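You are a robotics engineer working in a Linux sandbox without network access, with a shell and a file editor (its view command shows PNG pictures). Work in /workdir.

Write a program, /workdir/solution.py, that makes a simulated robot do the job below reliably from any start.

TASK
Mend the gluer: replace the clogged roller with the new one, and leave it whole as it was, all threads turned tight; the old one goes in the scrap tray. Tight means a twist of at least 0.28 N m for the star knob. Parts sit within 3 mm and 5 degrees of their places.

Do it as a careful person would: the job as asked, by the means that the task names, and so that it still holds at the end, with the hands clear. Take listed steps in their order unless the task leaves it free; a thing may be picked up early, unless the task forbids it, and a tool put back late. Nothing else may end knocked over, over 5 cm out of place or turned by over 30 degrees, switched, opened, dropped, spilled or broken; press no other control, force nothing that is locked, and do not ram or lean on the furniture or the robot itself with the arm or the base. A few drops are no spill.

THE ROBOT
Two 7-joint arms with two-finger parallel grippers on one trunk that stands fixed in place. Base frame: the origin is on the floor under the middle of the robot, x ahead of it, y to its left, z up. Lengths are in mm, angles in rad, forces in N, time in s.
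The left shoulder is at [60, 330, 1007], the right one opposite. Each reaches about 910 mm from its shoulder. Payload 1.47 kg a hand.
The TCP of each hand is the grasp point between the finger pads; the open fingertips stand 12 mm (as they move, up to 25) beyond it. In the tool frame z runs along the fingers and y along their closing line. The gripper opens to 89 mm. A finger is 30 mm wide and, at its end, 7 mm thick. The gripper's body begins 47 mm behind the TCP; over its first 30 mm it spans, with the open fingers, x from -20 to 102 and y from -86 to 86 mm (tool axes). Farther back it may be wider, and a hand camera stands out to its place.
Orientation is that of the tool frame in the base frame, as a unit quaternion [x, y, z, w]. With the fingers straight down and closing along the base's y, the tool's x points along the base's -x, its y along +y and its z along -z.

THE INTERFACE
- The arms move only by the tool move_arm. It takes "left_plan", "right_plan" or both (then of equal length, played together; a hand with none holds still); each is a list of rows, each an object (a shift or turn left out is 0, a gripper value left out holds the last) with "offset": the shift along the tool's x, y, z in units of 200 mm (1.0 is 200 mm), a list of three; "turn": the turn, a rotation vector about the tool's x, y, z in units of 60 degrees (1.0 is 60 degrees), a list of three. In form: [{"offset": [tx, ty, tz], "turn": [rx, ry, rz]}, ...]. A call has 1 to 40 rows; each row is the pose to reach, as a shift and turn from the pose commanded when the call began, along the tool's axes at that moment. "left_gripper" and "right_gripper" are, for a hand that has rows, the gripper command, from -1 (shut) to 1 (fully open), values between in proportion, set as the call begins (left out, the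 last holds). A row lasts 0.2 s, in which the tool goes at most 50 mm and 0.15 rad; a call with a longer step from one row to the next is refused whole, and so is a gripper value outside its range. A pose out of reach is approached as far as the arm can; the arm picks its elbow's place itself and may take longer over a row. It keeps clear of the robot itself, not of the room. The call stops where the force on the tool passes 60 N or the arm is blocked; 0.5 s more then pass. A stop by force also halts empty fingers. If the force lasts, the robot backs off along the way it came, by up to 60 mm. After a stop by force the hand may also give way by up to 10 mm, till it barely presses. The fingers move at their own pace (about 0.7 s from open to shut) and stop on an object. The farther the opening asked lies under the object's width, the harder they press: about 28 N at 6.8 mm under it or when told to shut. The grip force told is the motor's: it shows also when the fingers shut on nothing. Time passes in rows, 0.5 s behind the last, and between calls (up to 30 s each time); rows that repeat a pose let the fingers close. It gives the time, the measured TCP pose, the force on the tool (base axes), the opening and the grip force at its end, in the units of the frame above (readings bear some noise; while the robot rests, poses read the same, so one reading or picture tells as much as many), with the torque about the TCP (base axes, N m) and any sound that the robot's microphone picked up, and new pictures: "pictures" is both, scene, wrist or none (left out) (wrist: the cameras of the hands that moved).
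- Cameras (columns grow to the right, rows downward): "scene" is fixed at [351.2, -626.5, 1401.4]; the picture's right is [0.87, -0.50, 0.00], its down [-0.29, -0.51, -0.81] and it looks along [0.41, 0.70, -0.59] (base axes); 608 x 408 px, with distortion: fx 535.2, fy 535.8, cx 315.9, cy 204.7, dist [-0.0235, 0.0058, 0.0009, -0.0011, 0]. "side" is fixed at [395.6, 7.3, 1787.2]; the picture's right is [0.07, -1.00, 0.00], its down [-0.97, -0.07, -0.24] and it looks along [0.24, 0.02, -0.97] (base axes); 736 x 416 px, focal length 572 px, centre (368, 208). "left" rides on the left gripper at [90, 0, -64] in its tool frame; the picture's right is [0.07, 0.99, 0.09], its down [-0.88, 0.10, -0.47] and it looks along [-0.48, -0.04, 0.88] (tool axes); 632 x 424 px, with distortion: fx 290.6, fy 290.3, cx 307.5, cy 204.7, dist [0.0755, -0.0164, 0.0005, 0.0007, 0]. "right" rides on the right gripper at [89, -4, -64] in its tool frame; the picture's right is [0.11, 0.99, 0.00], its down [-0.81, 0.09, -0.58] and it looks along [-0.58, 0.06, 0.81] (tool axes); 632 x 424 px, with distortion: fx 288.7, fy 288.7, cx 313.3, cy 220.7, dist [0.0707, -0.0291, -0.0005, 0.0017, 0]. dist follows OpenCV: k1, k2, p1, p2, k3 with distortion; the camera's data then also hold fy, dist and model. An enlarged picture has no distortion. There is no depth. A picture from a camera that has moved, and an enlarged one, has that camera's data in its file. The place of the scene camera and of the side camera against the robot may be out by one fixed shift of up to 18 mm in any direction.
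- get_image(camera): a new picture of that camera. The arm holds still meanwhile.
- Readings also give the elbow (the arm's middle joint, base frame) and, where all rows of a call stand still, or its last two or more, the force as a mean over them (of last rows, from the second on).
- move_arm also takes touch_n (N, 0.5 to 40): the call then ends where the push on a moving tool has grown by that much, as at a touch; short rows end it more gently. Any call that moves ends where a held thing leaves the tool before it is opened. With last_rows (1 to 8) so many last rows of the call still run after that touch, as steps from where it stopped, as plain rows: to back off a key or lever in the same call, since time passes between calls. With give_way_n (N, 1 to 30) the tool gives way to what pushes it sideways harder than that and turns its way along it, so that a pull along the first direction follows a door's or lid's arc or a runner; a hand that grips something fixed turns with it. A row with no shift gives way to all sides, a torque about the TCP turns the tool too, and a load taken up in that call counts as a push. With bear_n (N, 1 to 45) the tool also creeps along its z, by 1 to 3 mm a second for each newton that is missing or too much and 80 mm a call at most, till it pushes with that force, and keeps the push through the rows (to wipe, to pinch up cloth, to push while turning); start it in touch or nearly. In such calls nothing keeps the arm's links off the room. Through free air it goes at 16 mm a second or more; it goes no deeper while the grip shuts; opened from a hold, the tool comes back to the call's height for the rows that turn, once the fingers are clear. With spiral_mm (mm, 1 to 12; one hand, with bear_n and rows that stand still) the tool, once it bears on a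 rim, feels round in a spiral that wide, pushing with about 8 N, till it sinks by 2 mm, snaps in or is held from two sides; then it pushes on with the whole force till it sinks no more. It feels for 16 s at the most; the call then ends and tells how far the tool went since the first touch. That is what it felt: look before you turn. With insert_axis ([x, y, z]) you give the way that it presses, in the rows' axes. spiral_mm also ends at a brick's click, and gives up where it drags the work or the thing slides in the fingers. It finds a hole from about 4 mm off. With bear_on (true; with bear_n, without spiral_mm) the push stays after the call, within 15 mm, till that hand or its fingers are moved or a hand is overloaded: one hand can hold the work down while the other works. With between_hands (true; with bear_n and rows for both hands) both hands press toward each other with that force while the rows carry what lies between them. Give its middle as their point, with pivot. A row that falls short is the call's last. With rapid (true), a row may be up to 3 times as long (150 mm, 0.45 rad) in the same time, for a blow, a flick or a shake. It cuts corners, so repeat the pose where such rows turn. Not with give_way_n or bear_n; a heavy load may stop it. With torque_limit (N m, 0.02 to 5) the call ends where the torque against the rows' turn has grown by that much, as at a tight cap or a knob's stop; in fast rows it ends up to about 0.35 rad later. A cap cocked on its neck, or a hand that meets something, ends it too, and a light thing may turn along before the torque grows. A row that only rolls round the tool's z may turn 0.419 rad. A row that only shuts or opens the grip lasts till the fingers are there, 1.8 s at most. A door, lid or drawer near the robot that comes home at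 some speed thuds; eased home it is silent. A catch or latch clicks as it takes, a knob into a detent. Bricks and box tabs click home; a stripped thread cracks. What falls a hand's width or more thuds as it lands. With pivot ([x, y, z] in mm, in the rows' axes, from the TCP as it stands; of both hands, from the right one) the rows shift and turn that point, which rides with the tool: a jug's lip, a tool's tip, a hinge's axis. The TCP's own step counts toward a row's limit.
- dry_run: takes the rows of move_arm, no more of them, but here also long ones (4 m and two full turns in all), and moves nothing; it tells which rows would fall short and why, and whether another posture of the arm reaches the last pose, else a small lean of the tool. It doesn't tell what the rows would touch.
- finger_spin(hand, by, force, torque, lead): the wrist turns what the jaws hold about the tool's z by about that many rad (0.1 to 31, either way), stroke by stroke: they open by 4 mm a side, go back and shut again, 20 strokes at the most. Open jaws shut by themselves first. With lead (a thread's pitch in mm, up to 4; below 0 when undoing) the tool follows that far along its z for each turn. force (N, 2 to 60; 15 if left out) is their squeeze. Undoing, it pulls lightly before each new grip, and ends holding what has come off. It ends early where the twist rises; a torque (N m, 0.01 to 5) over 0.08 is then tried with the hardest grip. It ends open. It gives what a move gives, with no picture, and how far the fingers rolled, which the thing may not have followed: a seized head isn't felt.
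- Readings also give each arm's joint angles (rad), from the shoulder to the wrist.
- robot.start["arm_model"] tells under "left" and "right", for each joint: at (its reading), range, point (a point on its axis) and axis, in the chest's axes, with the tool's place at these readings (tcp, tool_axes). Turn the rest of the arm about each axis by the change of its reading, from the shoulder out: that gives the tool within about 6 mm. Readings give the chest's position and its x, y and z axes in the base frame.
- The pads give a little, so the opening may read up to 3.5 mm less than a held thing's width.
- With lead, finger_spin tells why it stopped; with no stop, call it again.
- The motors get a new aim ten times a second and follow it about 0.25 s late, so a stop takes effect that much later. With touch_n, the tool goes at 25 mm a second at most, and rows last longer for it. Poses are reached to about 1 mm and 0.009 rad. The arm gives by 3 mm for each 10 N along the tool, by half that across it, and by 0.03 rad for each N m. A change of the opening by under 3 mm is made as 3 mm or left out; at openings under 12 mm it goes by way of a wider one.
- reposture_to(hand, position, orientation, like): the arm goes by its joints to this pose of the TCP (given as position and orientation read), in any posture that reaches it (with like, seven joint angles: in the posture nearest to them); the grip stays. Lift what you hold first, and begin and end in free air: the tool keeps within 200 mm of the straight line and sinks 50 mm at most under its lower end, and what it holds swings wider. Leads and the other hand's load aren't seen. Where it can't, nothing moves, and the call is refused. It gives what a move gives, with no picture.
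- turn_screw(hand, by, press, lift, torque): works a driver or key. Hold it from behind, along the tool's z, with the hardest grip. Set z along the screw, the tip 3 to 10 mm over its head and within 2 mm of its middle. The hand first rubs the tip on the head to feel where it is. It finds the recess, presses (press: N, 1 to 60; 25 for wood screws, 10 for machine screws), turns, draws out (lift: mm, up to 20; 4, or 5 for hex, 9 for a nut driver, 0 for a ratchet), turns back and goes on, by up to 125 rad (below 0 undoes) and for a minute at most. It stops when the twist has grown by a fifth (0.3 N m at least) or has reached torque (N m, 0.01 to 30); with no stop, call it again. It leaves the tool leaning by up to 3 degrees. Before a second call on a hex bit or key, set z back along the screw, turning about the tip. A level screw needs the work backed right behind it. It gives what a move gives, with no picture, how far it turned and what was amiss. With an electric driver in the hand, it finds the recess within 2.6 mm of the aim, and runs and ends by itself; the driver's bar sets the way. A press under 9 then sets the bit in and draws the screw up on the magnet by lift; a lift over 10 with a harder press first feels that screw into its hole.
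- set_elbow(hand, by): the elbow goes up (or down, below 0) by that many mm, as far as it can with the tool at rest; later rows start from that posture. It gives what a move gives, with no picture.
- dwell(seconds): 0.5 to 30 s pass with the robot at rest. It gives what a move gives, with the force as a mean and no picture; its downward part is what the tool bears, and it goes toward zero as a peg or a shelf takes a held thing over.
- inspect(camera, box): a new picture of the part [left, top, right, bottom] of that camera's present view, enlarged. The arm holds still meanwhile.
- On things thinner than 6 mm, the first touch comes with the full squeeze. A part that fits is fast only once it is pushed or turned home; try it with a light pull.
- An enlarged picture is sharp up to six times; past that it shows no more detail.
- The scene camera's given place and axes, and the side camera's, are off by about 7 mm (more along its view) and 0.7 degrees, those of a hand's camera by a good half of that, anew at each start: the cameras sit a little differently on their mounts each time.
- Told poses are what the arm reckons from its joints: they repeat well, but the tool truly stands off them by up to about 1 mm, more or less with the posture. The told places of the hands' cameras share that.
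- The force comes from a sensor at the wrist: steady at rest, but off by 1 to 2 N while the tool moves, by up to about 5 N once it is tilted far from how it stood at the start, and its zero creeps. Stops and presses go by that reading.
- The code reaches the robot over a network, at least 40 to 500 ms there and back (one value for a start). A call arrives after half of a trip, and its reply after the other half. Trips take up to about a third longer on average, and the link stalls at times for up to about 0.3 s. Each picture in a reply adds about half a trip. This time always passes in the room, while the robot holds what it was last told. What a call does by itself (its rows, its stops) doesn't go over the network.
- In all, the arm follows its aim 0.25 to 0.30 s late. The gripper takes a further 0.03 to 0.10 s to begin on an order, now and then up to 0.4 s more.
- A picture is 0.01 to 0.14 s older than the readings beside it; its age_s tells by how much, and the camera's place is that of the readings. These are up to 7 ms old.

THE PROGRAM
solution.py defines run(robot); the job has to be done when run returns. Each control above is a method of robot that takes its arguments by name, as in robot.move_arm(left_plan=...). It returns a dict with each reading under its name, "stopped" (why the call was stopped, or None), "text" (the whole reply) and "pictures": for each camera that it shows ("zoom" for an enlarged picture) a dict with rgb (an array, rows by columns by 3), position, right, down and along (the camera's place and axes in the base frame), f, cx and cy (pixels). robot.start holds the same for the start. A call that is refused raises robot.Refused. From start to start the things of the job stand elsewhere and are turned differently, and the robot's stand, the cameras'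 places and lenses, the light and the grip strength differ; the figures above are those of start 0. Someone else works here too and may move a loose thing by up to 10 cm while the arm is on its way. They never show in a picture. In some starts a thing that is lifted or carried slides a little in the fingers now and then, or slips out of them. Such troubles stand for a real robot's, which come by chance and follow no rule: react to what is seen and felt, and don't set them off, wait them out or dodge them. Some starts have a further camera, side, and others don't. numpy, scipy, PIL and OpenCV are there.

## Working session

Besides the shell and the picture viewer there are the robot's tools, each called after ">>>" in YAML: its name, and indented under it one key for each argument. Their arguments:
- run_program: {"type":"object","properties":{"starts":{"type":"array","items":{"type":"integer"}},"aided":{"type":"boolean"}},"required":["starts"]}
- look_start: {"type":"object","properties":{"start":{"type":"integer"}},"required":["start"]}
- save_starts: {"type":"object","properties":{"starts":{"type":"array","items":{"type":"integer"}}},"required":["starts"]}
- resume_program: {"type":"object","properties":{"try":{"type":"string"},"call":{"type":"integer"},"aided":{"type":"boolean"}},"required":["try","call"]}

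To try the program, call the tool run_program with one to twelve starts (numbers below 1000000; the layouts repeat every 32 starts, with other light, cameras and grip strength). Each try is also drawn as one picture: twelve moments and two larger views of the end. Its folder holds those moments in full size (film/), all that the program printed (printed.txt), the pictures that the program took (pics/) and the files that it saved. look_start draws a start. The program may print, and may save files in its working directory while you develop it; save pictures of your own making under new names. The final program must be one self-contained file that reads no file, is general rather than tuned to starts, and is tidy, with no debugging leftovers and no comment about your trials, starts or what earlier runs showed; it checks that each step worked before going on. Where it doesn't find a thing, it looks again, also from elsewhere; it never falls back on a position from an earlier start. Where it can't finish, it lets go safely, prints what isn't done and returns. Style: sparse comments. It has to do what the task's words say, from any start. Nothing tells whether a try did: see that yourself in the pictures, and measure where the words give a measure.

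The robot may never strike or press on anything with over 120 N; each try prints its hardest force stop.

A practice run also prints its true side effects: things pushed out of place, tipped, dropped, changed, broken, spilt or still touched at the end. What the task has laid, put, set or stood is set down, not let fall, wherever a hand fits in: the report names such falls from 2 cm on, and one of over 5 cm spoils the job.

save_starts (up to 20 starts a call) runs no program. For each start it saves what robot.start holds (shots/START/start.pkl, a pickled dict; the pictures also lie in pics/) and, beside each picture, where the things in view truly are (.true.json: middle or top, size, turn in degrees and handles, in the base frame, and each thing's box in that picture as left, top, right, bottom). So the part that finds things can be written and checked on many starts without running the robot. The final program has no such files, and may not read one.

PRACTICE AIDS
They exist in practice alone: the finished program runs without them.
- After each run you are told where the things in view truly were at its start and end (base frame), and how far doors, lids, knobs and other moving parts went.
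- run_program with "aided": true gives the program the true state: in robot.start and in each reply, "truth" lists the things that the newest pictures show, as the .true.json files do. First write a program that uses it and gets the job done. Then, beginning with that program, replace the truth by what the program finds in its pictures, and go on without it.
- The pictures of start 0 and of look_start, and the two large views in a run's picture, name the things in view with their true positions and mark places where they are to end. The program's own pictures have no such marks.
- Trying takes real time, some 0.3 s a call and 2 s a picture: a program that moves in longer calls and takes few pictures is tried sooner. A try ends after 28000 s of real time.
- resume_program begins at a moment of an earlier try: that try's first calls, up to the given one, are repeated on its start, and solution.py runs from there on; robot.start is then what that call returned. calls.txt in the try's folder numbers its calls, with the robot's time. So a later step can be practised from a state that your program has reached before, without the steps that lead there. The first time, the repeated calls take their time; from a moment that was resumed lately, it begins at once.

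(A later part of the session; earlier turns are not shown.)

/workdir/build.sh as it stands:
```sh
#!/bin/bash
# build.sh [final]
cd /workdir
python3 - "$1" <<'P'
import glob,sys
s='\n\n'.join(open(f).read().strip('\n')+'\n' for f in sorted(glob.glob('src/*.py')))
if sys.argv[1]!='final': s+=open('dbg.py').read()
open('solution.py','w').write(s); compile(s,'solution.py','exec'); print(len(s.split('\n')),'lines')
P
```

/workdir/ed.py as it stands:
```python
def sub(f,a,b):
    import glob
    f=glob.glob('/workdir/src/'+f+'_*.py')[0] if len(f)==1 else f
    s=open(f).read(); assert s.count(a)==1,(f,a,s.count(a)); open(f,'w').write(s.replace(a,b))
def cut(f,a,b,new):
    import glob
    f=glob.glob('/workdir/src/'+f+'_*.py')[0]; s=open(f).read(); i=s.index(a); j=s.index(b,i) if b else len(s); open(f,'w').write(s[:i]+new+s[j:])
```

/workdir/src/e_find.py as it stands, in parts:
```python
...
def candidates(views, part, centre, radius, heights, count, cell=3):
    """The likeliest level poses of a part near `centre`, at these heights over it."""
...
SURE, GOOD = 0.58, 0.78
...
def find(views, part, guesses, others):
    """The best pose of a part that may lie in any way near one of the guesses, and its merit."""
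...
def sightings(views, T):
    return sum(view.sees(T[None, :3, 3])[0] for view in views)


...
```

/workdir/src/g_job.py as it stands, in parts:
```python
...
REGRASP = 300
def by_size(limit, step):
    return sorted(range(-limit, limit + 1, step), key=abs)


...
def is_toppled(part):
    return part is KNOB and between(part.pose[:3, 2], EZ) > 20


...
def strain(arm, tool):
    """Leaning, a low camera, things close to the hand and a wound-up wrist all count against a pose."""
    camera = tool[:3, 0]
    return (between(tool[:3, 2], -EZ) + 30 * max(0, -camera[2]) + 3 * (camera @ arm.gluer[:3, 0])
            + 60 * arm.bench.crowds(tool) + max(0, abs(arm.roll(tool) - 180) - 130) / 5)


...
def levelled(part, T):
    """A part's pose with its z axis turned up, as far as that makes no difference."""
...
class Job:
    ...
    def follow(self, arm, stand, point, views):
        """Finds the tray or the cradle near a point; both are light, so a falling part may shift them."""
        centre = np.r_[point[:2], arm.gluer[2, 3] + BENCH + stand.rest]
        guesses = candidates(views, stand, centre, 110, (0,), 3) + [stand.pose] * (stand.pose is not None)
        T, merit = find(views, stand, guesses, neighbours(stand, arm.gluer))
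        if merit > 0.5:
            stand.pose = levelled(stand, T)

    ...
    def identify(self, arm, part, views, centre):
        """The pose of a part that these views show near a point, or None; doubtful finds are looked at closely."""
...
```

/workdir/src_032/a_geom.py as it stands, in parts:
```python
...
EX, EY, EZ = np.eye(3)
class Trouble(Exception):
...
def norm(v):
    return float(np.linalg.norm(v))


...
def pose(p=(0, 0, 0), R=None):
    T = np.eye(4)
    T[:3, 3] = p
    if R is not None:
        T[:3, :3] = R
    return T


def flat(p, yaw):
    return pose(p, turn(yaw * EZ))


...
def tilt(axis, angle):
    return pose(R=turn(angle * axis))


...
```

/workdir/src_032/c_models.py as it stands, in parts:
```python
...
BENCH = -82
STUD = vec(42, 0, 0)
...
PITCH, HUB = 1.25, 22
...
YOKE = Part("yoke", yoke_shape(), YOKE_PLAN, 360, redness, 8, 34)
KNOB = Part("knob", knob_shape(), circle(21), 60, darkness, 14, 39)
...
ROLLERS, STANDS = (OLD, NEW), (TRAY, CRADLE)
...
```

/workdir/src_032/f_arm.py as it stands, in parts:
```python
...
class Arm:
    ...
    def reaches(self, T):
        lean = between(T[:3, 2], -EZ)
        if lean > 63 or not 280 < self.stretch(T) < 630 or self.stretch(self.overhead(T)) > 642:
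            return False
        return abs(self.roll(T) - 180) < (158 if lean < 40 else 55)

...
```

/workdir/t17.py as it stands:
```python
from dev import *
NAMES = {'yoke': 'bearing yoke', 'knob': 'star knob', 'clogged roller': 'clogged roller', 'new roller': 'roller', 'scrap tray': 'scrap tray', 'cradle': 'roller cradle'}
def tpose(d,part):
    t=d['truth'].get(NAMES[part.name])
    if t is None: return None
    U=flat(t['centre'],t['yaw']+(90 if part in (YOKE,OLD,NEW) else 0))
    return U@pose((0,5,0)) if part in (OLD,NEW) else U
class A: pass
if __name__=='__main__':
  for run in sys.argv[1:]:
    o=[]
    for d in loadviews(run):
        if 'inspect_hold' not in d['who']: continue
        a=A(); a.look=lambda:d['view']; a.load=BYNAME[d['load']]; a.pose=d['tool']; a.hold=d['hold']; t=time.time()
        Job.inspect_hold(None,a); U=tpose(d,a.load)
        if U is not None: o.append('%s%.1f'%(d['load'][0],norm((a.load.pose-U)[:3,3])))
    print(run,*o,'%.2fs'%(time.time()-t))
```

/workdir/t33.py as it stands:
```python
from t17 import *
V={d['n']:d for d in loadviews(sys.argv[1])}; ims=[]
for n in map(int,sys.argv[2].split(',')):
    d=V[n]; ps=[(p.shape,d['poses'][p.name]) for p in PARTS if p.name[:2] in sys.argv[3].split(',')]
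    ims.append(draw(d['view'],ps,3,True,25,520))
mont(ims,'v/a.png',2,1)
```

```bash
cd /workdir && ./L 035_start85 knob_on | grep -E ">> (grasp|search|follow scrap)|drag<pick" | grep -v -E "travel<|rise<" | sed -E 's/ERR.*age 0\)//' | cut -c1-150 | head -32
```

```text
 >> grasp knob (array([0., -0., 17.]), 'rel 0 lean 0 aside 0 clash 0 strain -2') cpu 0.1
 >> follow scrap tray at [629.2 334.7 765.9] yaw -89.9 tilt 0.0  [0.77] cpu 5.2
 >> search knob at [597.5 407.6 765.3] yaw -10.7 tilt 0.8  G [6.3 306.1 -64.2] [0.77, 0.74, 0.7, 0.47, 0.16, 0.47, 0.18, 0.54, 0.28] cpu 110.8
 >> grasp knob (array([1.1, 8.1, 18.3]), 'rel 30 lean 30 aside -5 clash 109 strain 31') cpu 0.3
468 1413.5 l lower<drag<pick [7.1 306.3 -25.4] r180 l0 s471 w 0.0 f [-0.4 0.7 -0.7] tq -0.11 -0.03 0.01 TOUCH
469 1417.8 l drag<pick<fetch [41.3 302.9 -25.6] r181 l0 s504 w 0.0 f [-3.4 0.6 5.1] tq -0.11 -0.01 0.01
 >> follow scrap tray at [627.5 335.7 766.7] yaw 90.2 tilt 0.0  [0.92] cpu 1.8
 >> search knob at [627.6 410.4 765.4] yaw -11.0 tilt 0.7  G [36.6 305.7 -64.1] [0.92, 0.83, 0.73] cpu 32.3
 >> grasp knob (array([-5.2, -1. , 16.8]), 'rel 10 lean 10 aside 5 clash 20 strain 11') cpu 0.3
 >> grasp knob (array([-3. , 5.2, 18.2]), 'rel 28 lean 30 aside 0 clash 12 strain 30') cpu 0.4
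 >> follow scrap tray at [628. 340.4 765.6] yaw 90.3 tilt 0.0  [0.92] cpu 2.0
 >> search knob at [627.5 415.1 765.6] yaw -71.2 tilt 0.2  G [37. 310.4 -63.9] [0.92, 0.81, 0.7, 0.45, 0.27, 0.42, 0.31, 0.44, 0.71] cpu 137.1
 >> grasp knob (array([-2.1, -5. , 16.8]), 'rel 12 lean 12 aside -5 clash 15 strain 18') cpu 0.3
 >> grasp knob (array([-3.4, -5. , 17.4]), 'rel 18 lean 18 aside 5 clash 10 strain 19') cpu 0.4
550 1734.1 l lower<drag<pick [37.5 310.4 -25.8] r180 l0 s500 w 0.0 f [-0.7 0.7 -1.3] tq -0.12 -0.07 0.01 TOUCH
551 1738.7 l drag<pick<fetch [66.7 292.4 -25.4] r182 l0 s528 w 0.0 f [-2.9 1.6 4.2] tq -0.04 0.08 0.00
 >> follow scrap tray at [648.5 328.4 766.3] yaw 86.6 tilt 0.0  [0.83] cpu 2.1
 >> search knob at [658.4 401.1 765.5] yaw -10.5 tilt 0.9  G [66.2 293.2 -64.1] [0.83, 0.78, 0.74] cpu 33.4
 >> grasp knob (array([6.5, 1.3, 17.8]), 'rel 22 lean 23 aside -5 clash 77 strain 82') cpu 0.5
572 1820.2 l lower<drag<pick [66.2 293.3 -25.6] r180 l0 s529 w 0.0 f [-0.7 0.5 -1.2] tq -0.11 -0.07 0.00 TOUCH
573 1824.8 l drag<pick<fetch [81.2 263.6 -25.6] r183 l0 s542 w 0.0 f [-1.2 3. 4.7] tq -0.04 0.02 0.01
 >> follow scrap tray at [658.2 312.7 765.9] yaw 85.2 tilt 0.0  [0.87] cpu 1.8
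 >> search knob at [675.1 371.8 765.1] yaw -10.0 tilt 2.5  G [79.7 262.3 -64.4] [0.87, 0.8, 0.78] cpu 31.3
 >> grasp knob (array([-0.3, -0.6, 16.9]), 'rel 4 lean 2 aside 0 clash 5 strain 1') cpu 0.1
 >> grasp knob (array([3.5, -4. , 16.8]), 'rel 10 lean 8 aside 5 clash 4 strain 10') cpu 0.1
 >> follow scrap tray at [657.9 312.3 765.7] yaw -94.7 tilt 0.0  [0.91] cpu 2.0
 >> search knob at [675.2 372. 765.6] yaw -9.4 tilt 1.1  G [79.9 262.4 -64.] [0.91, 0.8, 0.8] cpu 27.1
 >> grasp knob (array([3.8, -3.4, 16.9]), 'rel 6 lean 6 aside -5 clash 4 strain 7') cpu 0.2
 >> grasp knob (array([1.4, -7.7, 18.2]), 'rel 28 lean 28 aside 5 clash 0 strain 90') cpu 0.4
 >> grasp knob (array([0.3, 0.6, 16.9]), 'rel 4 lean 1 aside 0 clash 23 strain 0') cpu 0.5
634 2017.1 l lower<drag<pick [78.7 263.1 -25.6] r180 l0 s542 w 0.0 f [-0.3 0.7 -1.3] tq -0.12 -0.05 0.00 TOUCH
635 2021.7 l drag<pick<fetch [85. 231.3 -25.8] r183 l0 s548 w 0.0 f [-2.5 3.6 5.] tq -0.08 -0.01 -0.01
```

```bash
cd /workdir && ./L 035_start85 knob_on | grep -E ">> (grasp|spot)|lower<pick|shut<close" | sed -E 's/at \[[^]]*\] //; s/tq.*0\.[0-9][0-9]//' | cut -c1-130 | sed -n 4,40p; python3 t33.py 035_start85 $(./L 035_start85 knob_on | grep "look<pick" | awk '{print $1}' | sed -n '2,3p;10,11p' | paste -sd,) kn,sc,cl
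```

```text
 >> grasp knob (array([-5.2, -1. , 16.8]), 'rel 10 lean 10 aside 5 clash 20 strain 11') cpu 0.3
 >> spot knob True yaw -11.3 tilt 1.7 ERR [-0.1 -0.3 -1.1] 0.7 (tilt 0 age 0) [0.71] cpu 0.7
493 1500.8 l lower<pick<fetch [31.7 307.3 -36.1] r100 l11 s485 w 54.9 f [-0.6 -0.4 -1.1]  TOUCH
 >> grasp knob (array([-3. , 5.2, 18.2]), 'rel 28 lean 30 aside 0 clash 12 strain 30') cpu 0.4
 >> spot knob True yaw -11.5 tilt 1.7 ERR [-0. -1.5 -0.3] 0.5 (tilt 0 age 0) [0.91] cpu 0.0
498 1510.4 l lower<pick<fetch [35.4 314.7 -30.2] r100 l30 s487 w 54.9 f [0.4 0.4 -2.3]  TOUCH
 >> grasp knob (array([-2.1, -5. , 16.8]), 'rel 12 lean 12 aside -5 clash 15 strain 18') cpu 0.3
 >> spot knob True yaw -71.5 tilt 0.3 ERR [0. -0.8 -1.2] 0.5 (tilt 0 age 0) [0.82] cpu 0.0
545 1720.0 l lower<pick<fetch [32.5 310.8 -36.3] r280 l12 s486 w 54.9 f [-0.1 0.1 -2.]  TOUCH
 >> grasp knob (array([-3.4, -5. , 17.4]), 'rel 18 lean 18 aside 5 clash 10 strain 19') cpu 0.4
 >> grasp knob (array([6.5, 1.3, 17.8]), 'rel 22 lean 23 aside -5 clash 77 strain 82') cpu 0.5
 >> grasp knob (array([-0.3, -0.6, 16.9]), 'rel 4 lean 2 aside 0 clash 5 strain 1') cpu 0.1
 >> spot knob True yaw -10.0 tilt 1.9 ERR [-0.5 -1. -1.2] -0.0 (tilt 0 age 0) [0.77] cpu 0.8
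595 1904.4 l lower<pick<fetch [80.4 262.7 -14.8] r46 l2 s538 w 54.9 f [-1.1 1. -1.1]  TOUCH
 >> grasp knob (array([3.5, -4. , 16.8]), 'rel 10 lean 8 aside 5 clash 4 strain 10') cpu 0.1
 >> spot knob True yaw -9.4 tilt 1.9 ERR [-1.4 -1. -1.3] 0.6 (tilt 0 age 0) [0.81] cpu 0.0
603 1918.5 l lower<pick<fetch [81.6 257.8 -13.7] r227 l8 s521 w 54.9 f [-1.3 0.9 -1.1]  TOUCH
 >> grasp knob (array([3.8, -3.4, 16.9]), 'rel 6 lean 6 aside -5 clash 4 strain 7') cpu 0.2
 >> spot knob True yaw -10.0 tilt 1.0 ERR [0.2 -0.4 -1.7] -0.0 (tilt 0 age 0) [0.66] cpu 0.8
624 1992.1 l lower<pick<fetch [83.2 258.8 -14.5] r47 l6 s525 w 54.9 f [-1.6 0.5 -0.6]  TOUCH
 >> grasp knob (array([1.4, -7.7, 18.2]), 'rel 28 lean 28 aside 5 clash 0 strain 90') cpu 0.4
 >> spot knob True yaw -10.2 tilt 5.0 ERR [-2.2 -1. -7.4] -0.2 (tilt 0 age 0) [0.81] cpu 0.8
 >> grasp knob (array([0.3, 0.6, 16.9]), 'rel 4 lean 1 aside 0 clash 23 strain 0') cpu 0.5
 >> grasp knob (array([-1. , 0. , 16.9]), 'rel 6 lean 6 aside 0 clash 0 strain 8') cpu 0.1
 >> spot knob True yaw -4.4 tilt 0.8 ERR [-0.8 0.2 -1.3] 0.6 (tilt 0 age 0) [0.86] cpu 0.0
657 2087.9 l lower<pick<fetch [81.8 248.2 -17.3] r173 l6 s522 w 54.9 f [-1.5 0.8 -1.4]  TOUCH
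 >> grasp knob (array([-1. , -5. , 16.9]), 'rel 6 lean 6 aside 5 clash 0 strain 8') cpu 0.2
 >> spot knob True yaw -4.4 tilt 0.8 ERR [-1.1 0.1 -1.3] 0.6 (tilt 0 age 0) [0.81] cpu 0.0
662 2094.7 l lower<pick<fetch [80.7 241.6 -16.7] r174 l6 s521 w 54.9 f [-0.7 0.6 -1.5]  TOUCH
 >> grasp knob (array([3.8, 3.4, 16.9]), 'rel 6 lean 5 aside -5 clash 0 strain 8') cpu 0.2
 >> spot knob True yaw 55.5 tilt 0.8 ERR [-0.9 0. -1.2] 0.5 (tilt 0 age 0) [0.9] cpu 0.0
685 2161.9 l lower<pick<fetch [82.2 253.1 -18.4] r173 l5 s522 w 54.9 f [-1.3 0.8 -2.1]  TOUCH
 >> grasp knob (array([-3.5, -4. , 16.8]), 'rel 10 lean 11 aside 5 clash 0 strain 19') cpu 0.3
 >> spot knob True yaw 55.7 tilt 0.7 ERR [-0.9 0.3 -1.] 0.7 (tilt 0 age 0) [0.85] cpu 0.0
690 2168.9 l lower<pick<fetch [83. 242.9 -15.4] r174 l11 s595 w 54.9 f [-0.2 1.2 -1.4]  TOUCH
```

View /workdir/v/a.png

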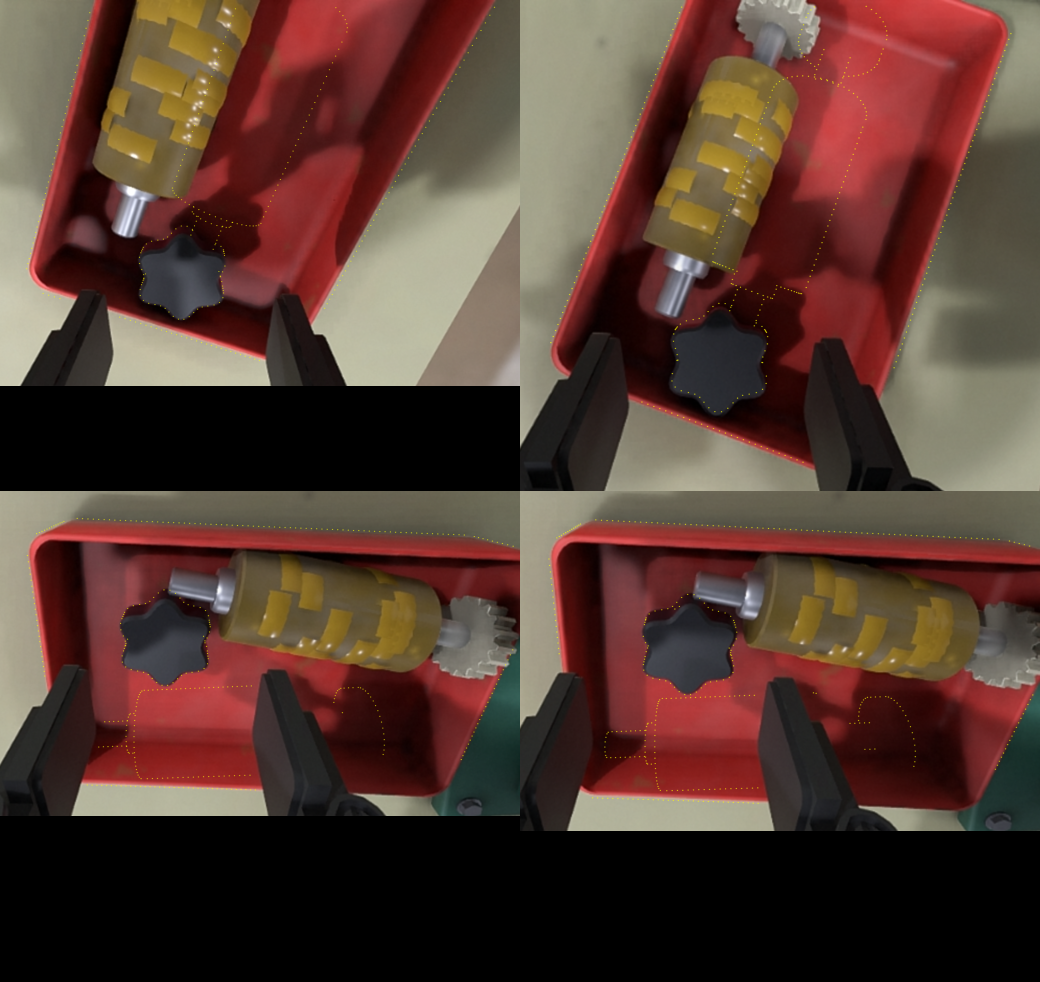

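```bash
cd /workdir && cat > p.py <<'P'
from ed import sub, cut
cut('g', '    def follow(self', '    def may_lie', '''    def follow(self, arm, part, point, views):
        """Finds a thing on the bench near a point, from where a falling or dragged part may have pushed it."""
        centre = np.r_[point[:2], arm.gluer[2, 3] + BENCH + part.rest]
        guesses = candidates(views, part, centre, 110, (0,), 3) + [part.pose] * (part.pose is not None)
        T, merit = find(views, part, guesses, neighbours(part, arm.gluer))
        if merit > (0.5 if part in STANDS else SURE) and sightings(views, T) > 1:
            part.pose = levelled(part, T)

''')
cut('g', '''            for stand in STANDS:
                if stand is not part''', '''        raise Trouble(f"the {part.name} is not in sight")''', '''            for stand in STANDS:
                if stand is not part and lies_near(stand, centre, 300):
                    self.follow(arm, stand, stand.pose[:3, 3], views)
            T = self.identify(arm, part, views, centre)
            if T is not None:
                part.pose = T
                for other in (YOKE, *ROLLERS):
                    if other is not part and lies_near(other, T[:3, 3], 150) and not lies_near(other, arm.gluer[:3, 3], 30):
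                        self.follow(arm, other, other.pose[:3, 3], views)
                return views
''')
sub('c', '''def neighbours(part, gluer):''', '''def lies_near(part, point, distance):
    return part.pose is not None and norm(part.pose[:3, 3] - point) < distance


def neighbours(part, gluer):''')
sub('g', '''    spins = {KNOB: [tilt(EZ, spin) for spin in range(0, 360, 60)], YOKE: [np.eye(4)]}
    spins = spins.get(part, [tilt(EY, roll) for roll in by_size(32, 4)])
''', '''    spins = {KNOB: [(tilt(EZ, spin), spin % 60) for spin in range(0, 360, 30)], YOKE: [(np.eye(4), 0)]}
    spins = spins.get(part, [(tilt(EY, roll), 0) for roll in by_size(32, 4)])
''')
sub('g', '''            for tool in (T @ spin @ grasp for spin in spins):
                if arm.reaches(tool):
                    yield cost + strain(arm, tool), tool
            for tool in (T @ flat((2, side, 0), 90) @ pose(-STUD) @ grasp for side in (-55, 55) if part is YOKE):
                if arm.reaches(tool):
                    yield REGRASP + 50 + strain(arm, tool), tool
''', '''            options = [(T @ spin @ grasp, cost + extra) for spin, extra in spins]
            if part is YOKE:
                options += [(T @ flat((2, side, 0), 90) @ pose(-STUD) @ grasp, REGRASP + 50) for side in (-55, 55)]
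            yield from ((cost + strain(arm, tool), tool) for tool, cost in options if arm.reaches(tool))
''')
sub('g', '''    along, across = {KNOB: (0, 5), YOKE: (20, 5)}.get(part, (40, 10))
    shifts = [(a, b) for a in by_size(along, 10) for b in by_size(across, 5)]
''', '''    along, across = {KNOB: (5, 5), YOKE: (20, 5)}.get(part, (40, 10))
    shifts = [(a, b) for a in by_size(along, min(along, 10)) for b in by_size(across, 5)]
''')
sub('g', '''        widths = (HUB, 40, 43) if is_toppled(part) else (part.width, 14) if part is YOKE else (part.width,)
''', '''        widths = (HUB, 40, 43) if is_toppled(part) else (part.width, {KNOB: 44, YOKE: 14}.get(part, part.width))
''')
sub('g', "abs(arm.width - arm.load.width) < 4", "abs(arm.width - arm.load.width) < 7")
sub('f', "self.span - 6 or", "self.span - 7 or")
P
python3 p.py; ./build.sh
```

```text
1779 lines
```

>>> resume_program:
  try: "034_start85"
  call: 434
  aided: true

```text
start 85: the program ran to its end; ended at 2173 s after 294 calls; force stops 0; side effects: none; picture: runs/036_start85/film.png
truly, at the start (base frame, mm): roller middle [731.0, -123.0, 776.0], turned 30.0 degrees; bearing yoke middle [625.0, 103.0, 830.0], turned -85.0 degrees; star knob middle [666.0, 107.0, 854.0], turned 73.0 degrees; clogged roller middle [604.0, 96.0, 814.0], turned -85.0 degrees; cem scrap top [625.0, 334.0, 752.0], turned -91.0 degrees; roller cradle middle [743.0, -133.0, 766.0], turned -99.0 degrees; scrap tray middle [625.0, 334.0, 765.0], turned -91.0 degrees
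truly, at the end (base frame, mm): roller middle [604.0, 97.0, 814.0], turned -85.0 degrees; bearing yoke middle [625.0, 104.0, 830.0], turned -84.0 degrees; star knob middle [666.0, 107.0, 852.0], turned -45.0 degrees; clogged roller middle [652.0, 344.0, 773.0], turned -91.0 degrees; cem scrap top [635.0, 350.0, 752.0], turned -92.0 degrees; scrap tray middle [635.0, 350.0, 765.0], turned -92.0 degrees
The knob is tight at 0.55 N m.
The gluer is mended.
```

```bash
cd /workdir && ./L 036_start85 knob_on | grep -E ">> (grasp|spot|search|follow clog|pick)|lower<pick|shut<close| drag<pick" | sed -E 's/at \[[^]]*\] //; s/tq.*0\.[0-9][0-9]//; s/\(tilt.*age 0\)//' | cut -c1-150 | head -40
```

```text
 >> grasp knob (array([0., -0., 17.]), 'rel 0 lean 0 aside 0 clash 0 strain -2') cpu 0.1
 >> spot knob False yaw 30.3 tilt 0.4 ERR [-41.2 185.5 -5.4] -18.7  [0.0] cpu 0.0
 >> follow clogged roller yaw 0.6 tilt 0.4 ERR [-0.7 -0.5 -0.9] 0.6  [0.78] cpu 1.5
 >> search knob yaw -10.4 tilt 2.3 ERR [-0.1 -1.5 -0.4] 0.6  G [6.7 306. -64.] [0.73, 0.77, 0.68, 0.52, 0.28, 0.49, 0.16, 0.43, 0.18, 0.78] cpu 107.6
 >> grasp knob (array([-2.9, -4.1, 18.1]), 'rel 26 lean 28 aside 5 clash 76 strain 30') cpu 1.3
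470 1418.6 l drag<pick<fetch [41.7 310.7 -25.6] r180 l0 s505 w 0.0 f [-3.3 -0.4 5.7] 
 >> follow clogged roller yaw -2.2 tilt 0.1 ERR [-0. -0.1 -0.5] 0.8  [0.81] cpu 3.0
 >> search knob yaw -10.6 tilt 1.3 ERR [-0.7 -0.9 -0.5] 0.4  G [40.8 310.9 -64.1] [0.89, 0.84, 0.72, 0.81] cpu 34.2
 >> grasp knob (array([-6.5, 1.3, 17.8]), 'rel 22 lean 23 aside 5 clash 31 strain 24') cpu 1.2
 >> spot knob True yaw -11.3 tilt 2.0 ERR [-0.6 -1.1 -0.8] -0.3  [0.78] cpu 0.2
493 1498.7 l lower<pick<fetch [35.2 314.8 -29.6] r100 l24 s492 w 54.9 f [0.2 0.4 -2.]  TOUCH
 >> grasp knob (array([-6. , 0.4, 17.4]), 'rel 18 lean 20 aside -5 clash 31 strain 29') cpu 1.5
 >> spot knob True yaw -9.8 tilt 0.4 ERR [0.8 -4.6 -3.5] 1.2  [0.79] cpu 0.6
501 1516.5 l lower<pick<fetch [36.6 313.5 -40.7] r281 l18 s488 w 54.9 f [-0.2 0.2 -2.1]  TOUCH
 >> follow clogged roller yaw -1.2 tilt 0.2 ERR [0.4 0. 0.1] 0.8  [0.84] cpu 2.8
 >> search knob yaw -10.3 tilt 1.3 ERR [-0.9 -1.1 -0.6] 0.7  G [40.4 317.8 -64.1] [0.94, 0.82, 0.74, 0.84] cpu 33.3
 >> grasp knob (array([4.1, 2.9, 18.1]), 'rel 26 lean 27 aside -5 clash 31 strain 28') cpu 1.5
 >> spot knob True yaw -10.5 tilt 2.8 ERR [-0.7 -1.3 -0.7] 0.5  [0.77] cpu 0.7
525 1599.8 l lower<pick<fetch [45.3 319.8 -29.5] r100 l29 s503 w 54.9 f [0.4 0.2 -2.2]  TOUCH
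 >> grasp knob (array([-3.2, 5.6, 18.3]), 'rel 30 lean 33 aside 0 clash 25 strain 33') cpu 1.6
531 1619.8 l drag<pick<fetch [16. 297.1 -25.4] r182 l1 s475 w 0.0 f [1.2 1.8 4.8] 
 >> follow clogged roller yaw -0.9 tilt 0.3 ERR [-0.1 -0.8 -0.3] 0.1  [0.79] cpu 3.0
 >> search knob yaw -9.7 tilt 1.2 ERR [-0.6 -0.8 -0.7] 0.3  G [13.6 299.9 -64.2] [0.92, 0.91, 0.7, 0.53, 0.3, 0.51, 0.19, 0.51, 0.2, 0.79] cpu 112.0
 >> grasp knob (array([0., -5., 17.]), 'rel 0 lean 1 aside 5 clash 1 strain 4') cpu 0.2
 >> spot knob True yaw -9.6 tilt 1.1 ERR [-0.7 0. -0.8] 0.4  [0.76] cpu 0.8
577 1819.3 l lower<pick<fetch [12.1 295.9 -47.7] r163 l1 s471 w 54.9 f [-0.4 0.8 -2.] 
579 1822.0 l shut<close_on<pick [12.4 296. -47.3] r163 l1 s471 w 39.6 f [-0.8 0.5 -1.6] 
 >> pick knob True [0.84, 0.77, 0.92, 0.91, 0.7, 0.53, 0.3, 0.51, 0.19, 0.51, 0.2, 0.79, 0.76, 0.49] cpu 297.5
```

```bash
cd /workdir && cat > p.py <<'P'
from ed import sub, cut
sub('g', "[0] > 15 + 8 * attempt or", "[0] > 12 + 4 * attempt or")
P
python3 p.py; ./build.sh && cat inj.py >> solution.py
```

```text
1779 lines
```

>>> run_program:
  starts: [90,91,92,94,95,96,97,98,100,105,125,153]
  aided: true

```text
start 90: the program ran to its end; ended at 939 s after 383 calls; force stops 0; side effects: none; picture: runs/037_start90/film.png
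truly, at the start (base frame, mm): roller middle [756.0, -237.0, 772.0], turned 117.0 degrees; bearing yoke middle [661.0, -7.0, 826.0], turned -96.0 degrees; star knob middle [702.0, -12.0, 848.0], turned -96.0 degrees; clogged roller middle [639.0, -10.0, 810.0], turned -96.0 degrees; cem scrap top [682.0, 280.0, 748.0], turned -100.0 degrees; scrap tray middle [682.0, 280.0, 761.0], turned -100.0 degrees; roller cradle middle [744.0, -257.0, 762.0], turned -129.0 degrees
truly, at the end (base frame, mm): roller middle [639.0, -9.0, 810.0], turned -96.0 degrees; bearing yoke middle [661.0, -7.0, 826.0], turned -97.0 degrees; star knob middle [702.0, -12.0, 848.0], turned -174.0 degrees; clogged roller middle [682.0, 275.0, 769.0], turned -99.0 degrees; cem scrap top [682.0, 280.0, 748.0], turned -100.0 degrees; scrap tray middle [682.0, 280.0, 761.0], turned -100.0 degrees; roller cradle middle [740.0, -259.0, 762.0], turned -129.0 degrees
The yoke slipped out of the fingers.
The knob is tight at 0.50 N m.
The gluer is mended.

start 91: the program ran to its end; ended at 34 s after 17 calls; force stops 0; side effects: none; picture: runs/037_start91/film.png
truly, at the start (base frame, mm): roller middle [597.0, -79.0, 776.0], turned 13.0 degrees; bearing yoke middle [603.0, 185.0, 830.0], turned -85.0 degrees; star knob middle [645.0, 188.0, 853.0], turned -117.0 degrees; clogged roller middle [582.0, 178.0, 814.0], turned -85.0 degrees; cem scrap top [686.0, 448.0, 752.0], turned -81.0 degrees; roller cradle middle [613.0, -83.0, 766.0], turned -67.0 degrees
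truly, at the end (base frame, mm): roller middle [597.0, -79.0, 776.0], turned 13.0 degrees; bearing yoke middle [603.0, 185.0, 830.0], turned -85.0 degrees; star knob middle [645.0, 188.0, 853.0], turned -117.0 degrees; clogged roller middle [582.0, 178.0, 814.0], turned -85.0 degrees; cem scrap top [686.0, 448.0, 752.0], turned -81.0 degrees; scrap tray middle [686.0, 448.0, 766.0], turned -81.0 degrees; roller cradle middle [613.0, -83.0, 766.0], turned -67.0 degrees; leaflet middle [897.0, 92.0, 881.0], turned -102.0 degrees
^^^
  File "solution.py", line 956, in is_open
    return not arm.bench.crowds(tool) and clash(arm, part, [tool])[0] < 20
                                          ~~~~~^^^^^^^^^^^^^^^^^^^
  File "solution.py", line 950, in clash
    walled = TRAY.shape.exit(TRAY.pose, tips, width * np.array(tools)[:, None, :3, 1], 0).any(1)
             ~~~~~~~~~~~~~~~^^^^^^^^^^^^^^^^^^^^^^^^^^^^^^^^^^^^^^^^^^^^^^^^^^^^^^^^^^^^^
  File "solution.py", line 173, in exit
    p, d = apply(inv(T), points), way @ T[:3, :3]
                 ~~~^^^
  File "solution.py", line 73, in inv
    return pose(-T[:3, :3].T @ T[:3, 3], T[:3, :3].T)
                 ~^^^^^^^^
TypeError: 'NoneType' object is not subscriptable

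start 92: the program ran to its end; ended at 996 s after 375 calls; force stops 0; side effects: none; picture: runs/037_start92/film.png
truly, at the start (base frame, mm): roller middle [542.0, -363.0, 781.0], turned -86.0 degrees; bearing yoke middle [634.0, -104.0, 831.0], turned -96.0 degrees; star knob middle [676.0, -108.0, 853.0], turned -96.0 degrees; clogged roller middle [613.0, -107.0, 815.0], turned -96.0 degrees; cem scrap top [636.0, 184.0, 753.0], turned -103.0 degrees; scrap tray middle [636.0, 184.0, 766.0], turned -103.0 degrees; roller cradle middle [543.0, -363.0, 767.0], turned -86.0 degrees
truly, at the end (base frame, mm): roller middle [612.0, -106.0, 815.0], turned -96.0 degrees; bearing yoke middle [634.0, -104.0, 831.0], turned -96.0 degrees; star knob middle [676.0, -108.0, 853.0], turned 62.0 degrees; clogged roller middle [634.0, 182.0, 774.0], turned -103.0 degrees; cem scrap top [636.0, 184.0, 753.0], turned -103.0 degrees; roller cradle middle [543.0, -363.0, 767.0], turned -86.0 degrees; scrap tray middle [636.0, 184.0, 766.0], turned -103.0 degrees
The yoke slipped out of the fingers.
The knob is tight at 0.44 N m.
The gluer is mended.

start 94: the program ran to its end; ended at 37 s after 16 calls; force stops 0; side effects: none; picture: runs/037_start94/film.png
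truly, at the start (base frame, mm): roller middle [724.0, -230.0, 780.0], turned -141.0 degrees; bearing yoke middle [648.0, 21.0, 830.0], turned -89.0 degrees; star knob middle [690.0, 22.0, 853.0], turned 163.0 degrees; clogged roller middle [627.0, 15.0, 814.0], turned -89.0 degrees; cem scrap top [649.0, 282.0, 752.0], turned -89.0 degrees; scrap tray middle [649.0, 282.0, 766.0], turned -89.0 degrees
truly, at the end (base frame, mm): roller middle [724.0, -230.0, 780.0], turned -141.0 degrees; bearing yoke middle [648.0, 21.0, 830.0], turned -89.0 degrees; star knob middle [690.0, 22.0, 853.0], turned 163.0 degrees; clogged roller middle [627.0, 15.0, 814.0], turned -89.0 degrees; cem scrap top [649.0, 282.0, 752.0], turned -89.0 degrees; leaflet middle [887.0, 98.0, 881.0], turned -100.0 degrees; scrap tray middle [649.0, 282.0, 766.0], turned -89.0 degrees; roller cradle middle [725.0, -231.0, 766.0], turned -141.0 degrees
^^^
  File "solution.py", line 956, in is_open
    return not arm.bench.crowds(tool) and clash(arm, part, [tool])[0] < 20
                                          ~~~~~^^^^^^^^^^^^^^^^^^^
  File "solution.py", line 950, in clash
    walled = TRAY.shape.exit(TRAY.pose, tips, width * np.array(tools)[:, None, :3, 1], 0).any(1)
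             ~~~~~~~~~~~~~~~^^^^^^^^^^^^^^^^^^^^^^^^^^^^^^^^^^^^^^^^^^^^^^^^^^^^^^^^^^^^^
  File "solution.py", line 173, in exit
    p, d = apply(inv(T), points), way @ T[:3, :3]
                 ~~~^^^
  File "solution.py", line 73, in inv
    return pose(-T[:3, :3].T @ T[:3, 3], T[:3, :3].T)
                 ~^^^^^^^^
TypeError: 'NoneType' object is not subscriptable

start 95: the program ran to its end; ended at 1419 s after 516 calls; force stops 0; side effects: none; picture: runs/037_start95/film.png
truly, at the start (base frame, mm): roller middle [570.0, -314.0, 773.0], turned -137.0 degrees; bearing yoke middle [621.0, -70.0, 823.0], turned -94.0 degrees; star knob middle [663.0, -73.0, 846.0], turned 123.0 degrees; clogged roller middle [599.0, -74.0, 807.0], turned -94.0 degrees; cem scrap top [596.0, 201.0, 745.0], turned -93.0 degrees; roller cradle middle [571.0, -315.0, 759.0], turned -137.0 degrees; scrap tray middle [596.0, 201.0, 759.0], turned -93.0 degrees
truly, at the end (base frame, mm): roller middle [599.0, -73.0, 807.0], turned -94.0 degrees; bearing yoke middle [621.0, -70.0, 823.0], turned -94.0 degrees; star knob middle [663.0, -73.0, 845.0], turned 57.0 degrees; clogged roller middle [593.0, 196.0, 765.0], turned -93.0 degrees; cem scrap top [596.0, 201.0, 745.0], turned -93.0 degrees; roller cradle middle [573.0, -316.0, 759.0], turned -137.0 degrees; scrap tray middle [596.0, 201.0, 759.0], turned -93.0 degrees; sealed gear oil tin middle [970.0, -642.0, 806.0], turned -41.0 degrees
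The knob slipped out of the fingers.
The clogged roller slipped out of the fingers.
The new roller slipped out of the fingers.
The knob is tight at 0.55 N m.
The gluer is mended.

start 96: the program ran to its end; ended at 35 s after 16 calls; force stops 0; side effects: none; picture: runs/037_start96/film.png
truly, at the start (base frame, mm): roller middle [696.0, -246.0, 768.0], turned -38.0 degrees; bearing yoke middle [635.0, 66.0, 822.0], turned -94.0 degrees; star knob middle [677.0, 63.0, 845.0], turned -130.0 degrees; clogged roller middle [614.0, 63.0, 806.0], turned -94.0 degrees; cem scrap top [660.0, 325.0, 744.0], turned -105.0 degrees; scrap tray middle [660.0, 325.0, 758.0], turned -105.0 degrees
truly, at the end (base frame, mm): roller middle [696.0, -246.0, 768.0], turned -38.0 degrees; bearing yoke middle [635.0, 66.0, 822.0], turned -94.0 degrees; star knob middle [677.0, 63.0, 845.0], turned -130.0 degrees; clogged roller middle [614.0, 63.0, 806.0], turned -94.0 degrees; cem scrap top [660.0, 325.0, 744.0], turned -105.0 degrees; scrap tray middle [660.0, 325.0, 758.0], turned -105.0 degrees; leaflet middle [912.0, -42.0, 873.0], turned -93.0 degrees; roller cradle middle [690.0, -246.0, 758.0], turned -95.0 degrees
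^^^
  File "solution.py", line 956, in is_open
    return not arm.bench.crowds(tool) and clash(arm, part, [tool])[0] < 20
                                          ~~~~~^^^^^^^^^^^^^^^^^^^
  File "solution.py", line 950, in clash
    walled = TRAY.shape.exit(TRAY.pose, tips, width * np.array(tools)[:, None, :3, 1], 0).any(1)
             ~~~~~~~~~~~~~~~^^^^^^^^^^^^^^^^^^^^^^^^^^^^^^^^^^^^^^^^^^^^^^^^^^^^^^^^^^^^^
  File "solution.py", line 173, in exit
    p, d = apply(inv(T), points), way @ T[:3, :3]
                 ~~~^^^
  File "solution.py", line 73, in inv
    return pose(-T[:3, :3].T @ T[:3, 3], T[:3, :3].T)
                 ~^^^^^^^^
TypeError: 'NoneType' object is not subscriptable

start 97: the program ran to its end; ended at 39 s after 18 calls; force stops 0; side effects: none; picture: runs/037_start97/film.png
truly, at the start (base frame, mm): roller middle [620.0, -176.0, 772.0], turned -57.0 degrees; bearing yoke middle [632.0, 93.0, 822.0], turned -91.0 degrees; star knob middle [674.0, 93.0, 844.0], turned -91.0 degrees; clogged roller middle [611.0, 88.0, 806.0], turned -91.0 degrees; cem scrap top [698.0, 393.0, 744.0], turned -99.0 degrees; scrap tray middle [698.0, 393.0, 758.0], turned -99.0 degrees; roller cradle middle [622.0, -175.0, 758.0], turned -58.0 degrees
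truly, at the end (base frame, mm): roller middle [620.0, -176.0, 772.0], turned -57.0 degrees; bearing yoke middle [632.0, 93.0, 822.0], turned -91.0 degrees; star knob middle [674.0, 93.0, 844.0], turned -91.0 degrees; clogged roller middle [611.0, 88.0, 806.0], turned -91.0 degrees; cem scrap top [698.0, 393.0, 744.0], turned -99.0 degrees; scrap tray middle [698.0, 393.0, 758.0], turned -99.0 degrees; roller cradle middle [622.0, -175.0, 758.0], turned -58.0 degrees; leaflet middle [938.0, -87.0, 873.0], turned -76.0 degrees
^^^
  File "solution.py", line 956, in is_open
    return not arm.bench.crowds(tool) and clash(arm, part, [tool])[0] < 20
                                          ~~~~~^^^^^^^^^^^^^^^^^^^
  File "solution.py", line 950, in clash
    walled = TRAY.shape.exit(TRAY.pose, tips, width * np.array(tools)[:, None, :3, 1], 0).any(1)
             ~~~~~~~~~~~~~~~^^^^^^^^^^^^^^^^^^^^^^^^^^^^^^^^^^^^^^^^^^^^^^^^^^^^^^^^^^^^^
  File "solution.py", line 173, in exit
    p, d = apply(inv(T), points), way @ T[:3, :3]
                 ~~~^^^
  File "solution.py", line 73, in inv
    return pose(-T[:3, :3].T @ T[:3, 3], T[:3, :3].T)
                 ~^^^^^^^^
TypeError: 'NoneType' object is not subscriptable

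start 98: the program ran to its end; ended at 33 s after 17 calls; force stops 0; side effects: none; picture: runs/037_start98/film.png
truly, at the start (base frame, mm): roller middle [702.0, -299.0, 769.0], turned -137.0 degrees; bearing yoke middle [655.0, 69.0, 823.0], turned -88.0 degrees; star knob middle [697.0, 71.0, 845.0], turned -88.0 degrees; clogged roller middle [635.0, 64.0, 807.0], turned -88.0 degrees; cem scrap top [662.0, 371.0, 745.0], turned -94.0 degrees; roller cradle middle [709.0, -292.0, 759.0], turned -36.0 degrees
truly, at the end (base frame, mm): roller middle [702.0, -299.0, 769.0], turned -137.0 degrees; bearing yoke middle [655.0, 69.0, 823.0], turned -88.0 degrees; star knob middle [697.0, 71.0, 845.0], turned -88.0 degrees; clogged roller middle [635.0, 64.0, 807.0], turned -88.0 degrees; cem scrap top [662.0, 371.0, 745.0], turned -94.0 degrees; scrap tray middle [662.0, 371.0, 759.0], turned -94.0 degrees; leaflet middle [925.0, 77.0, 874.0], turned -94.0 degrees; roller cradle middle [709.0, -292.0, 759.0], turned -36.0 degrees
^^^
  File "solution.py", line 956, in is_open
    return not arm.bench.crowds(tool) and clash(arm, part, [tool])[0] < 20
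                                          ~~~~~^^^^^^^^^^^^^^^^^^^
  File "solution.py", line 950, in clash
    walled = TRAY.shape.exit(TRAY.pose, tips, width * np.array(tools)[:, None, :3, 1], 0).any(1)
             ~~~~~~~~~~~~~~~^^^^^^^^^^^^^^^^^^^^^^^^^^^^^^^^^^^^^^^^^^^^^^^^^^^^^^^^^^^^^
  File "solution.py", line 173, in exit
    p, d = apply(inv(T), points), way @ T[:3, :3]
                 ~~~^^^
  File "solution.py", line 73, in inv
    return pose(-T[:3, :3].T @ T[:3, 3], T[:3, :3].T)
                 ~^^^^^^^^
TypeError: 'NoneType' object is not subscriptable

start 100: the program ran to its end; ended at 39 s after 18 calls; force stops 0; side effects: none; picture: runs/037_start100/film.png
truly, at the start (base frame, mm): roller middle [742.0, -137.0, 768.0], turned -60.0 degrees; bearing yoke middle [620.0, 174.0, 818.0], turned -84.0 degrees; star knob middle [662.0, 179.0, 840.0], turned -84.0 degrees; clogged roller middle [600.0, 167.0, 802.0], turned -84.0 degrees; cem scrap top [600.0, 486.0, 740.0], turned -91.0 degrees
truly, at the end (base frame, mm): roller middle [742.0, -137.0, 768.0], turned -60.0 degrees; bearing yoke middle [620.0, 174.0, 818.0], turned -84.0 degrees; star knob middle [662.0, 179.0, 840.0], turned -84.0 degrees; clogged roller middle [600.0, 167.0, 802.0], turned -84.0 degrees; cem scrap top [600.0, 486.0, 740.0], turned -91.0 degrees; scrap tray middle [600.0, 486.0, 754.0], turned -91.0 degrees; leaflet middle [930.0, 277.0, 869.0], turned -73.0 degrees; roller cradle middle [743.0, -136.0, 754.0], turned -61.0 degrees
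^^^
  File "solution.py", line 956, in is_open
    return not arm.bench.crowds(tool) and clash(arm, part, [tool])[0] < 20
                                          ~~~~~^^^^^^^^^^^^^^^^^^^
  File "solution.py", line 950, in clash
    walled = TRAY.shape.exit(TRAY.pose, tips, width * np.array(tools)[:, None, :3, 1], 0).any(1)
             ~~~~~~~~~~~~~~~^^^^^^^^^^^^^^^^^^^^^^^^^^^^^^^^^^^^^^^^^^^^^^^^^^^^^^^^^^^^^
  File "solution.py", line 173, in exit
    p, d = apply(inv(T), points), way @ T[:3, :3]
                 ~~~^^^
  File "solution.py", line 73, in inv
    return pose(-T[:3, :3].T @ T[:3, 3], T[:3, :3].T)
                 ~^^^^^^^^
TypeError: 'NoneType' object is not subscriptable

start 105: the program ran to its end; ended at 1361 s after 505 calls; force stops 0; side effects: none; picture: runs/037_start105/film.png
truly, at the start (base frame, mm): roller middle [659.0, -281.0, 763.0], turned -147.0 degrees; bearing yoke middle [627.0, -23.0, 817.0], turned -95.0 degrees; star knob middle [668.0, -27.0, 840.0], turned -125.0 degrees; clogged roller middle [605.0, -26.0, 801.0], turned -95.0 degrees; cem scrap top [682.0, 250.0, 739.0], turned -128.0 degrees; scrap tray middle [682.0, 250.0, 752.0], turned -128.0 degrees
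truly, at the end (base frame, mm): roller middle [605.0, -25.0, 801.0], turned -96.0 degrees; bearing yoke middle [627.0, -23.0, 817.0], turned -95.0 degrees; star knob middle [668.0, -27.0, 839.0], turned 127.0 degrees; clogged roller middle [676.0, 246.0, 760.0], turned -128.0 degrees; cem scrap top [683.0, 250.0, 739.0], turned -128.0 degrees; roller cradle middle [639.0, -286.0, 753.0], turned -82.0 degrees; scrap tray middle [683.0, 250.0, 752.0], turned -128.0 degrees
The knob slipped out of the fingers.
The yoke slipped out of the fingers.
The clogged roller slipped out of the fingers.
The new roller slipped out of the fingers.
The yoke slipped out of the fingers.
The knob slipped out of the fingers.
The knob is tight at 0.52 N m.
The gluer is mended.

start 125: the program ran to its end; ended at 41 s after 17 calls; force stops 0; side effects: none; picture: runs/037_start125/film.png
truly, at the start (base frame, mm): roller middle [757.0, -62.0, 758.0], turned -161.0 degrees; bearing yoke middle [635.0, 186.0, 812.0], turned -83.0 degrees; star knob middle [676.0, 191.0, 835.0], turned 107.0 degrees; clogged roller middle [614.0, 179.0, 796.0], turned -83.0 degrees; cem scrap top [574.0, 460.0, 734.0], turned -76.0 degrees; scrap tray middle [574.0, 460.0, 748.0], turned -76.0 degrees
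truly, at the end (base frame, mm): roller middle [757.0, -62.0, 758.0], turned -161.0 degrees; bearing yoke middle [635.0, 186.0, 812.0], turned -83.0 degrees; star knob middle [676.0, 191.0, 835.0], turned 107.0 degrees; clogged roller middle [614.0, 179.0, 796.0], turned -83.0 degrees; cem scrap top [574.0, 460.0, 734.0], turned -76.0 degrees; scrap tray middle [574.0, 460.0, 748.0], turned -76.0 degrees; leaflet middle [938.0, 153.0, 863.0], turned -75.0 degrees; roller cradle middle [773.0, -74.0, 748.0], turned -59.0 degrees
^^^
  File "solution.py", line 956, in is_open
    return not arm.bench.crowds(tool) and clash(arm, part, [tool])[0] < 20
                                          ~~~~~^^^^^^^^^^^^^^^^^^^
  File "solution.py", line 950, in clash
    walled = TRAY.shape.exit(TRAY.pose, tips, width * np.array(tools)[:, None, :3, 1], 0).any(1)
             ~~~~~~~~~~~~~~~^^^^^^^^^^^^^^^^^^^^^^^^^^^^^^^^^^^^^^^^^^^^^^^^^^^^^^^^^^^^^
  File "solution.py", line 173, in exit
    p, d = apply(inv(T), points), way @ T[:3, :3]
                 ~~~^^^
  File "solution.py", line 73, in inv
    return pose(-T[:3, :3].T @ T[:3, 3], T[:3, :3].T)
                 ~^^^^^^^^
TypeError: 'NoneType' object is not subscriptable

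start 153: the program ran to its end; ended at 35 s after 17 calls; force stops 0; side effects: none; picture: runs/037_start153/film.png
truly, at the start (base frame, mm): roller middle [794.0, -59.0, 759.0], turned 48.0 degrees; bearing yoke middle [645.0, 171.0, 813.0], turned -86.0 degrees; star knob middle [687.0, 174.0, 837.0], turned 145.0 degrees; clogged roller middle [625.0, 165.0, 797.0], turned -86.0 degrees; cem scrap top [727.0, 444.0, 735.0], turned -74.0 degrees; scrap tray middle [727.0, 444.0, 749.0], turned -74.0 degrees
truly, at the end (base frame, mm): roller middle [794.0, -59.0, 759.0], turned 48.0 degrees; bearing yoke middle [645.0, 171.0, 813.0], turned -86.0 degrees; star knob middle [687.0, 174.0, 837.0], turned 145.0 degrees; clogged roller middle [625.0, 165.0, 797.0], turned -86.0 degrees; cem scrap top [727.0, 444.0, 735.0], turned -74.0 degrees; scrap tray middle [727.0, 444.0, 749.0], turned -74.0 degrees; roller cradle middle [790.0, -68.0, 749.0], turned -57.0 degrees; leaflet middle [1000.0, 195.0, 864.0], turned -101.0 degrees
^^^
  File "solution.py", line 956, in is_open
    return not arm.bench.crowds(tool) and clash(arm, part, [tool])[0] < 20
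                                          ~~~~~^^^^^^^^^^^^^^^^^^^
  File "solution.py", line 950, in clash
    walled = TRAY.shape.exit(TRAY.pose, tips, width * np.array(tools)[:, None, :3, 1], 0).any(1)
             ~~~~~~~~~~~~~~~^^^^^^^^^^^^^^^^^^^^^^^^^^^^^^^^^^^^^^^^^^^^^^^^^^^^^^^^^^^^^
  File "solution.py", line 173, in exit
    p, d = apply(inv(T), points), way @ T[:3, :3]
                 ~~~^^^
  File "solution.py", line 73, in inv
    return pose(-T[:3, :3].T @ T[:3, 3], T[:3, :3].T)
                 ~^^^^^^^^
TypeError: 'NoneType' object is not subscriptable
```

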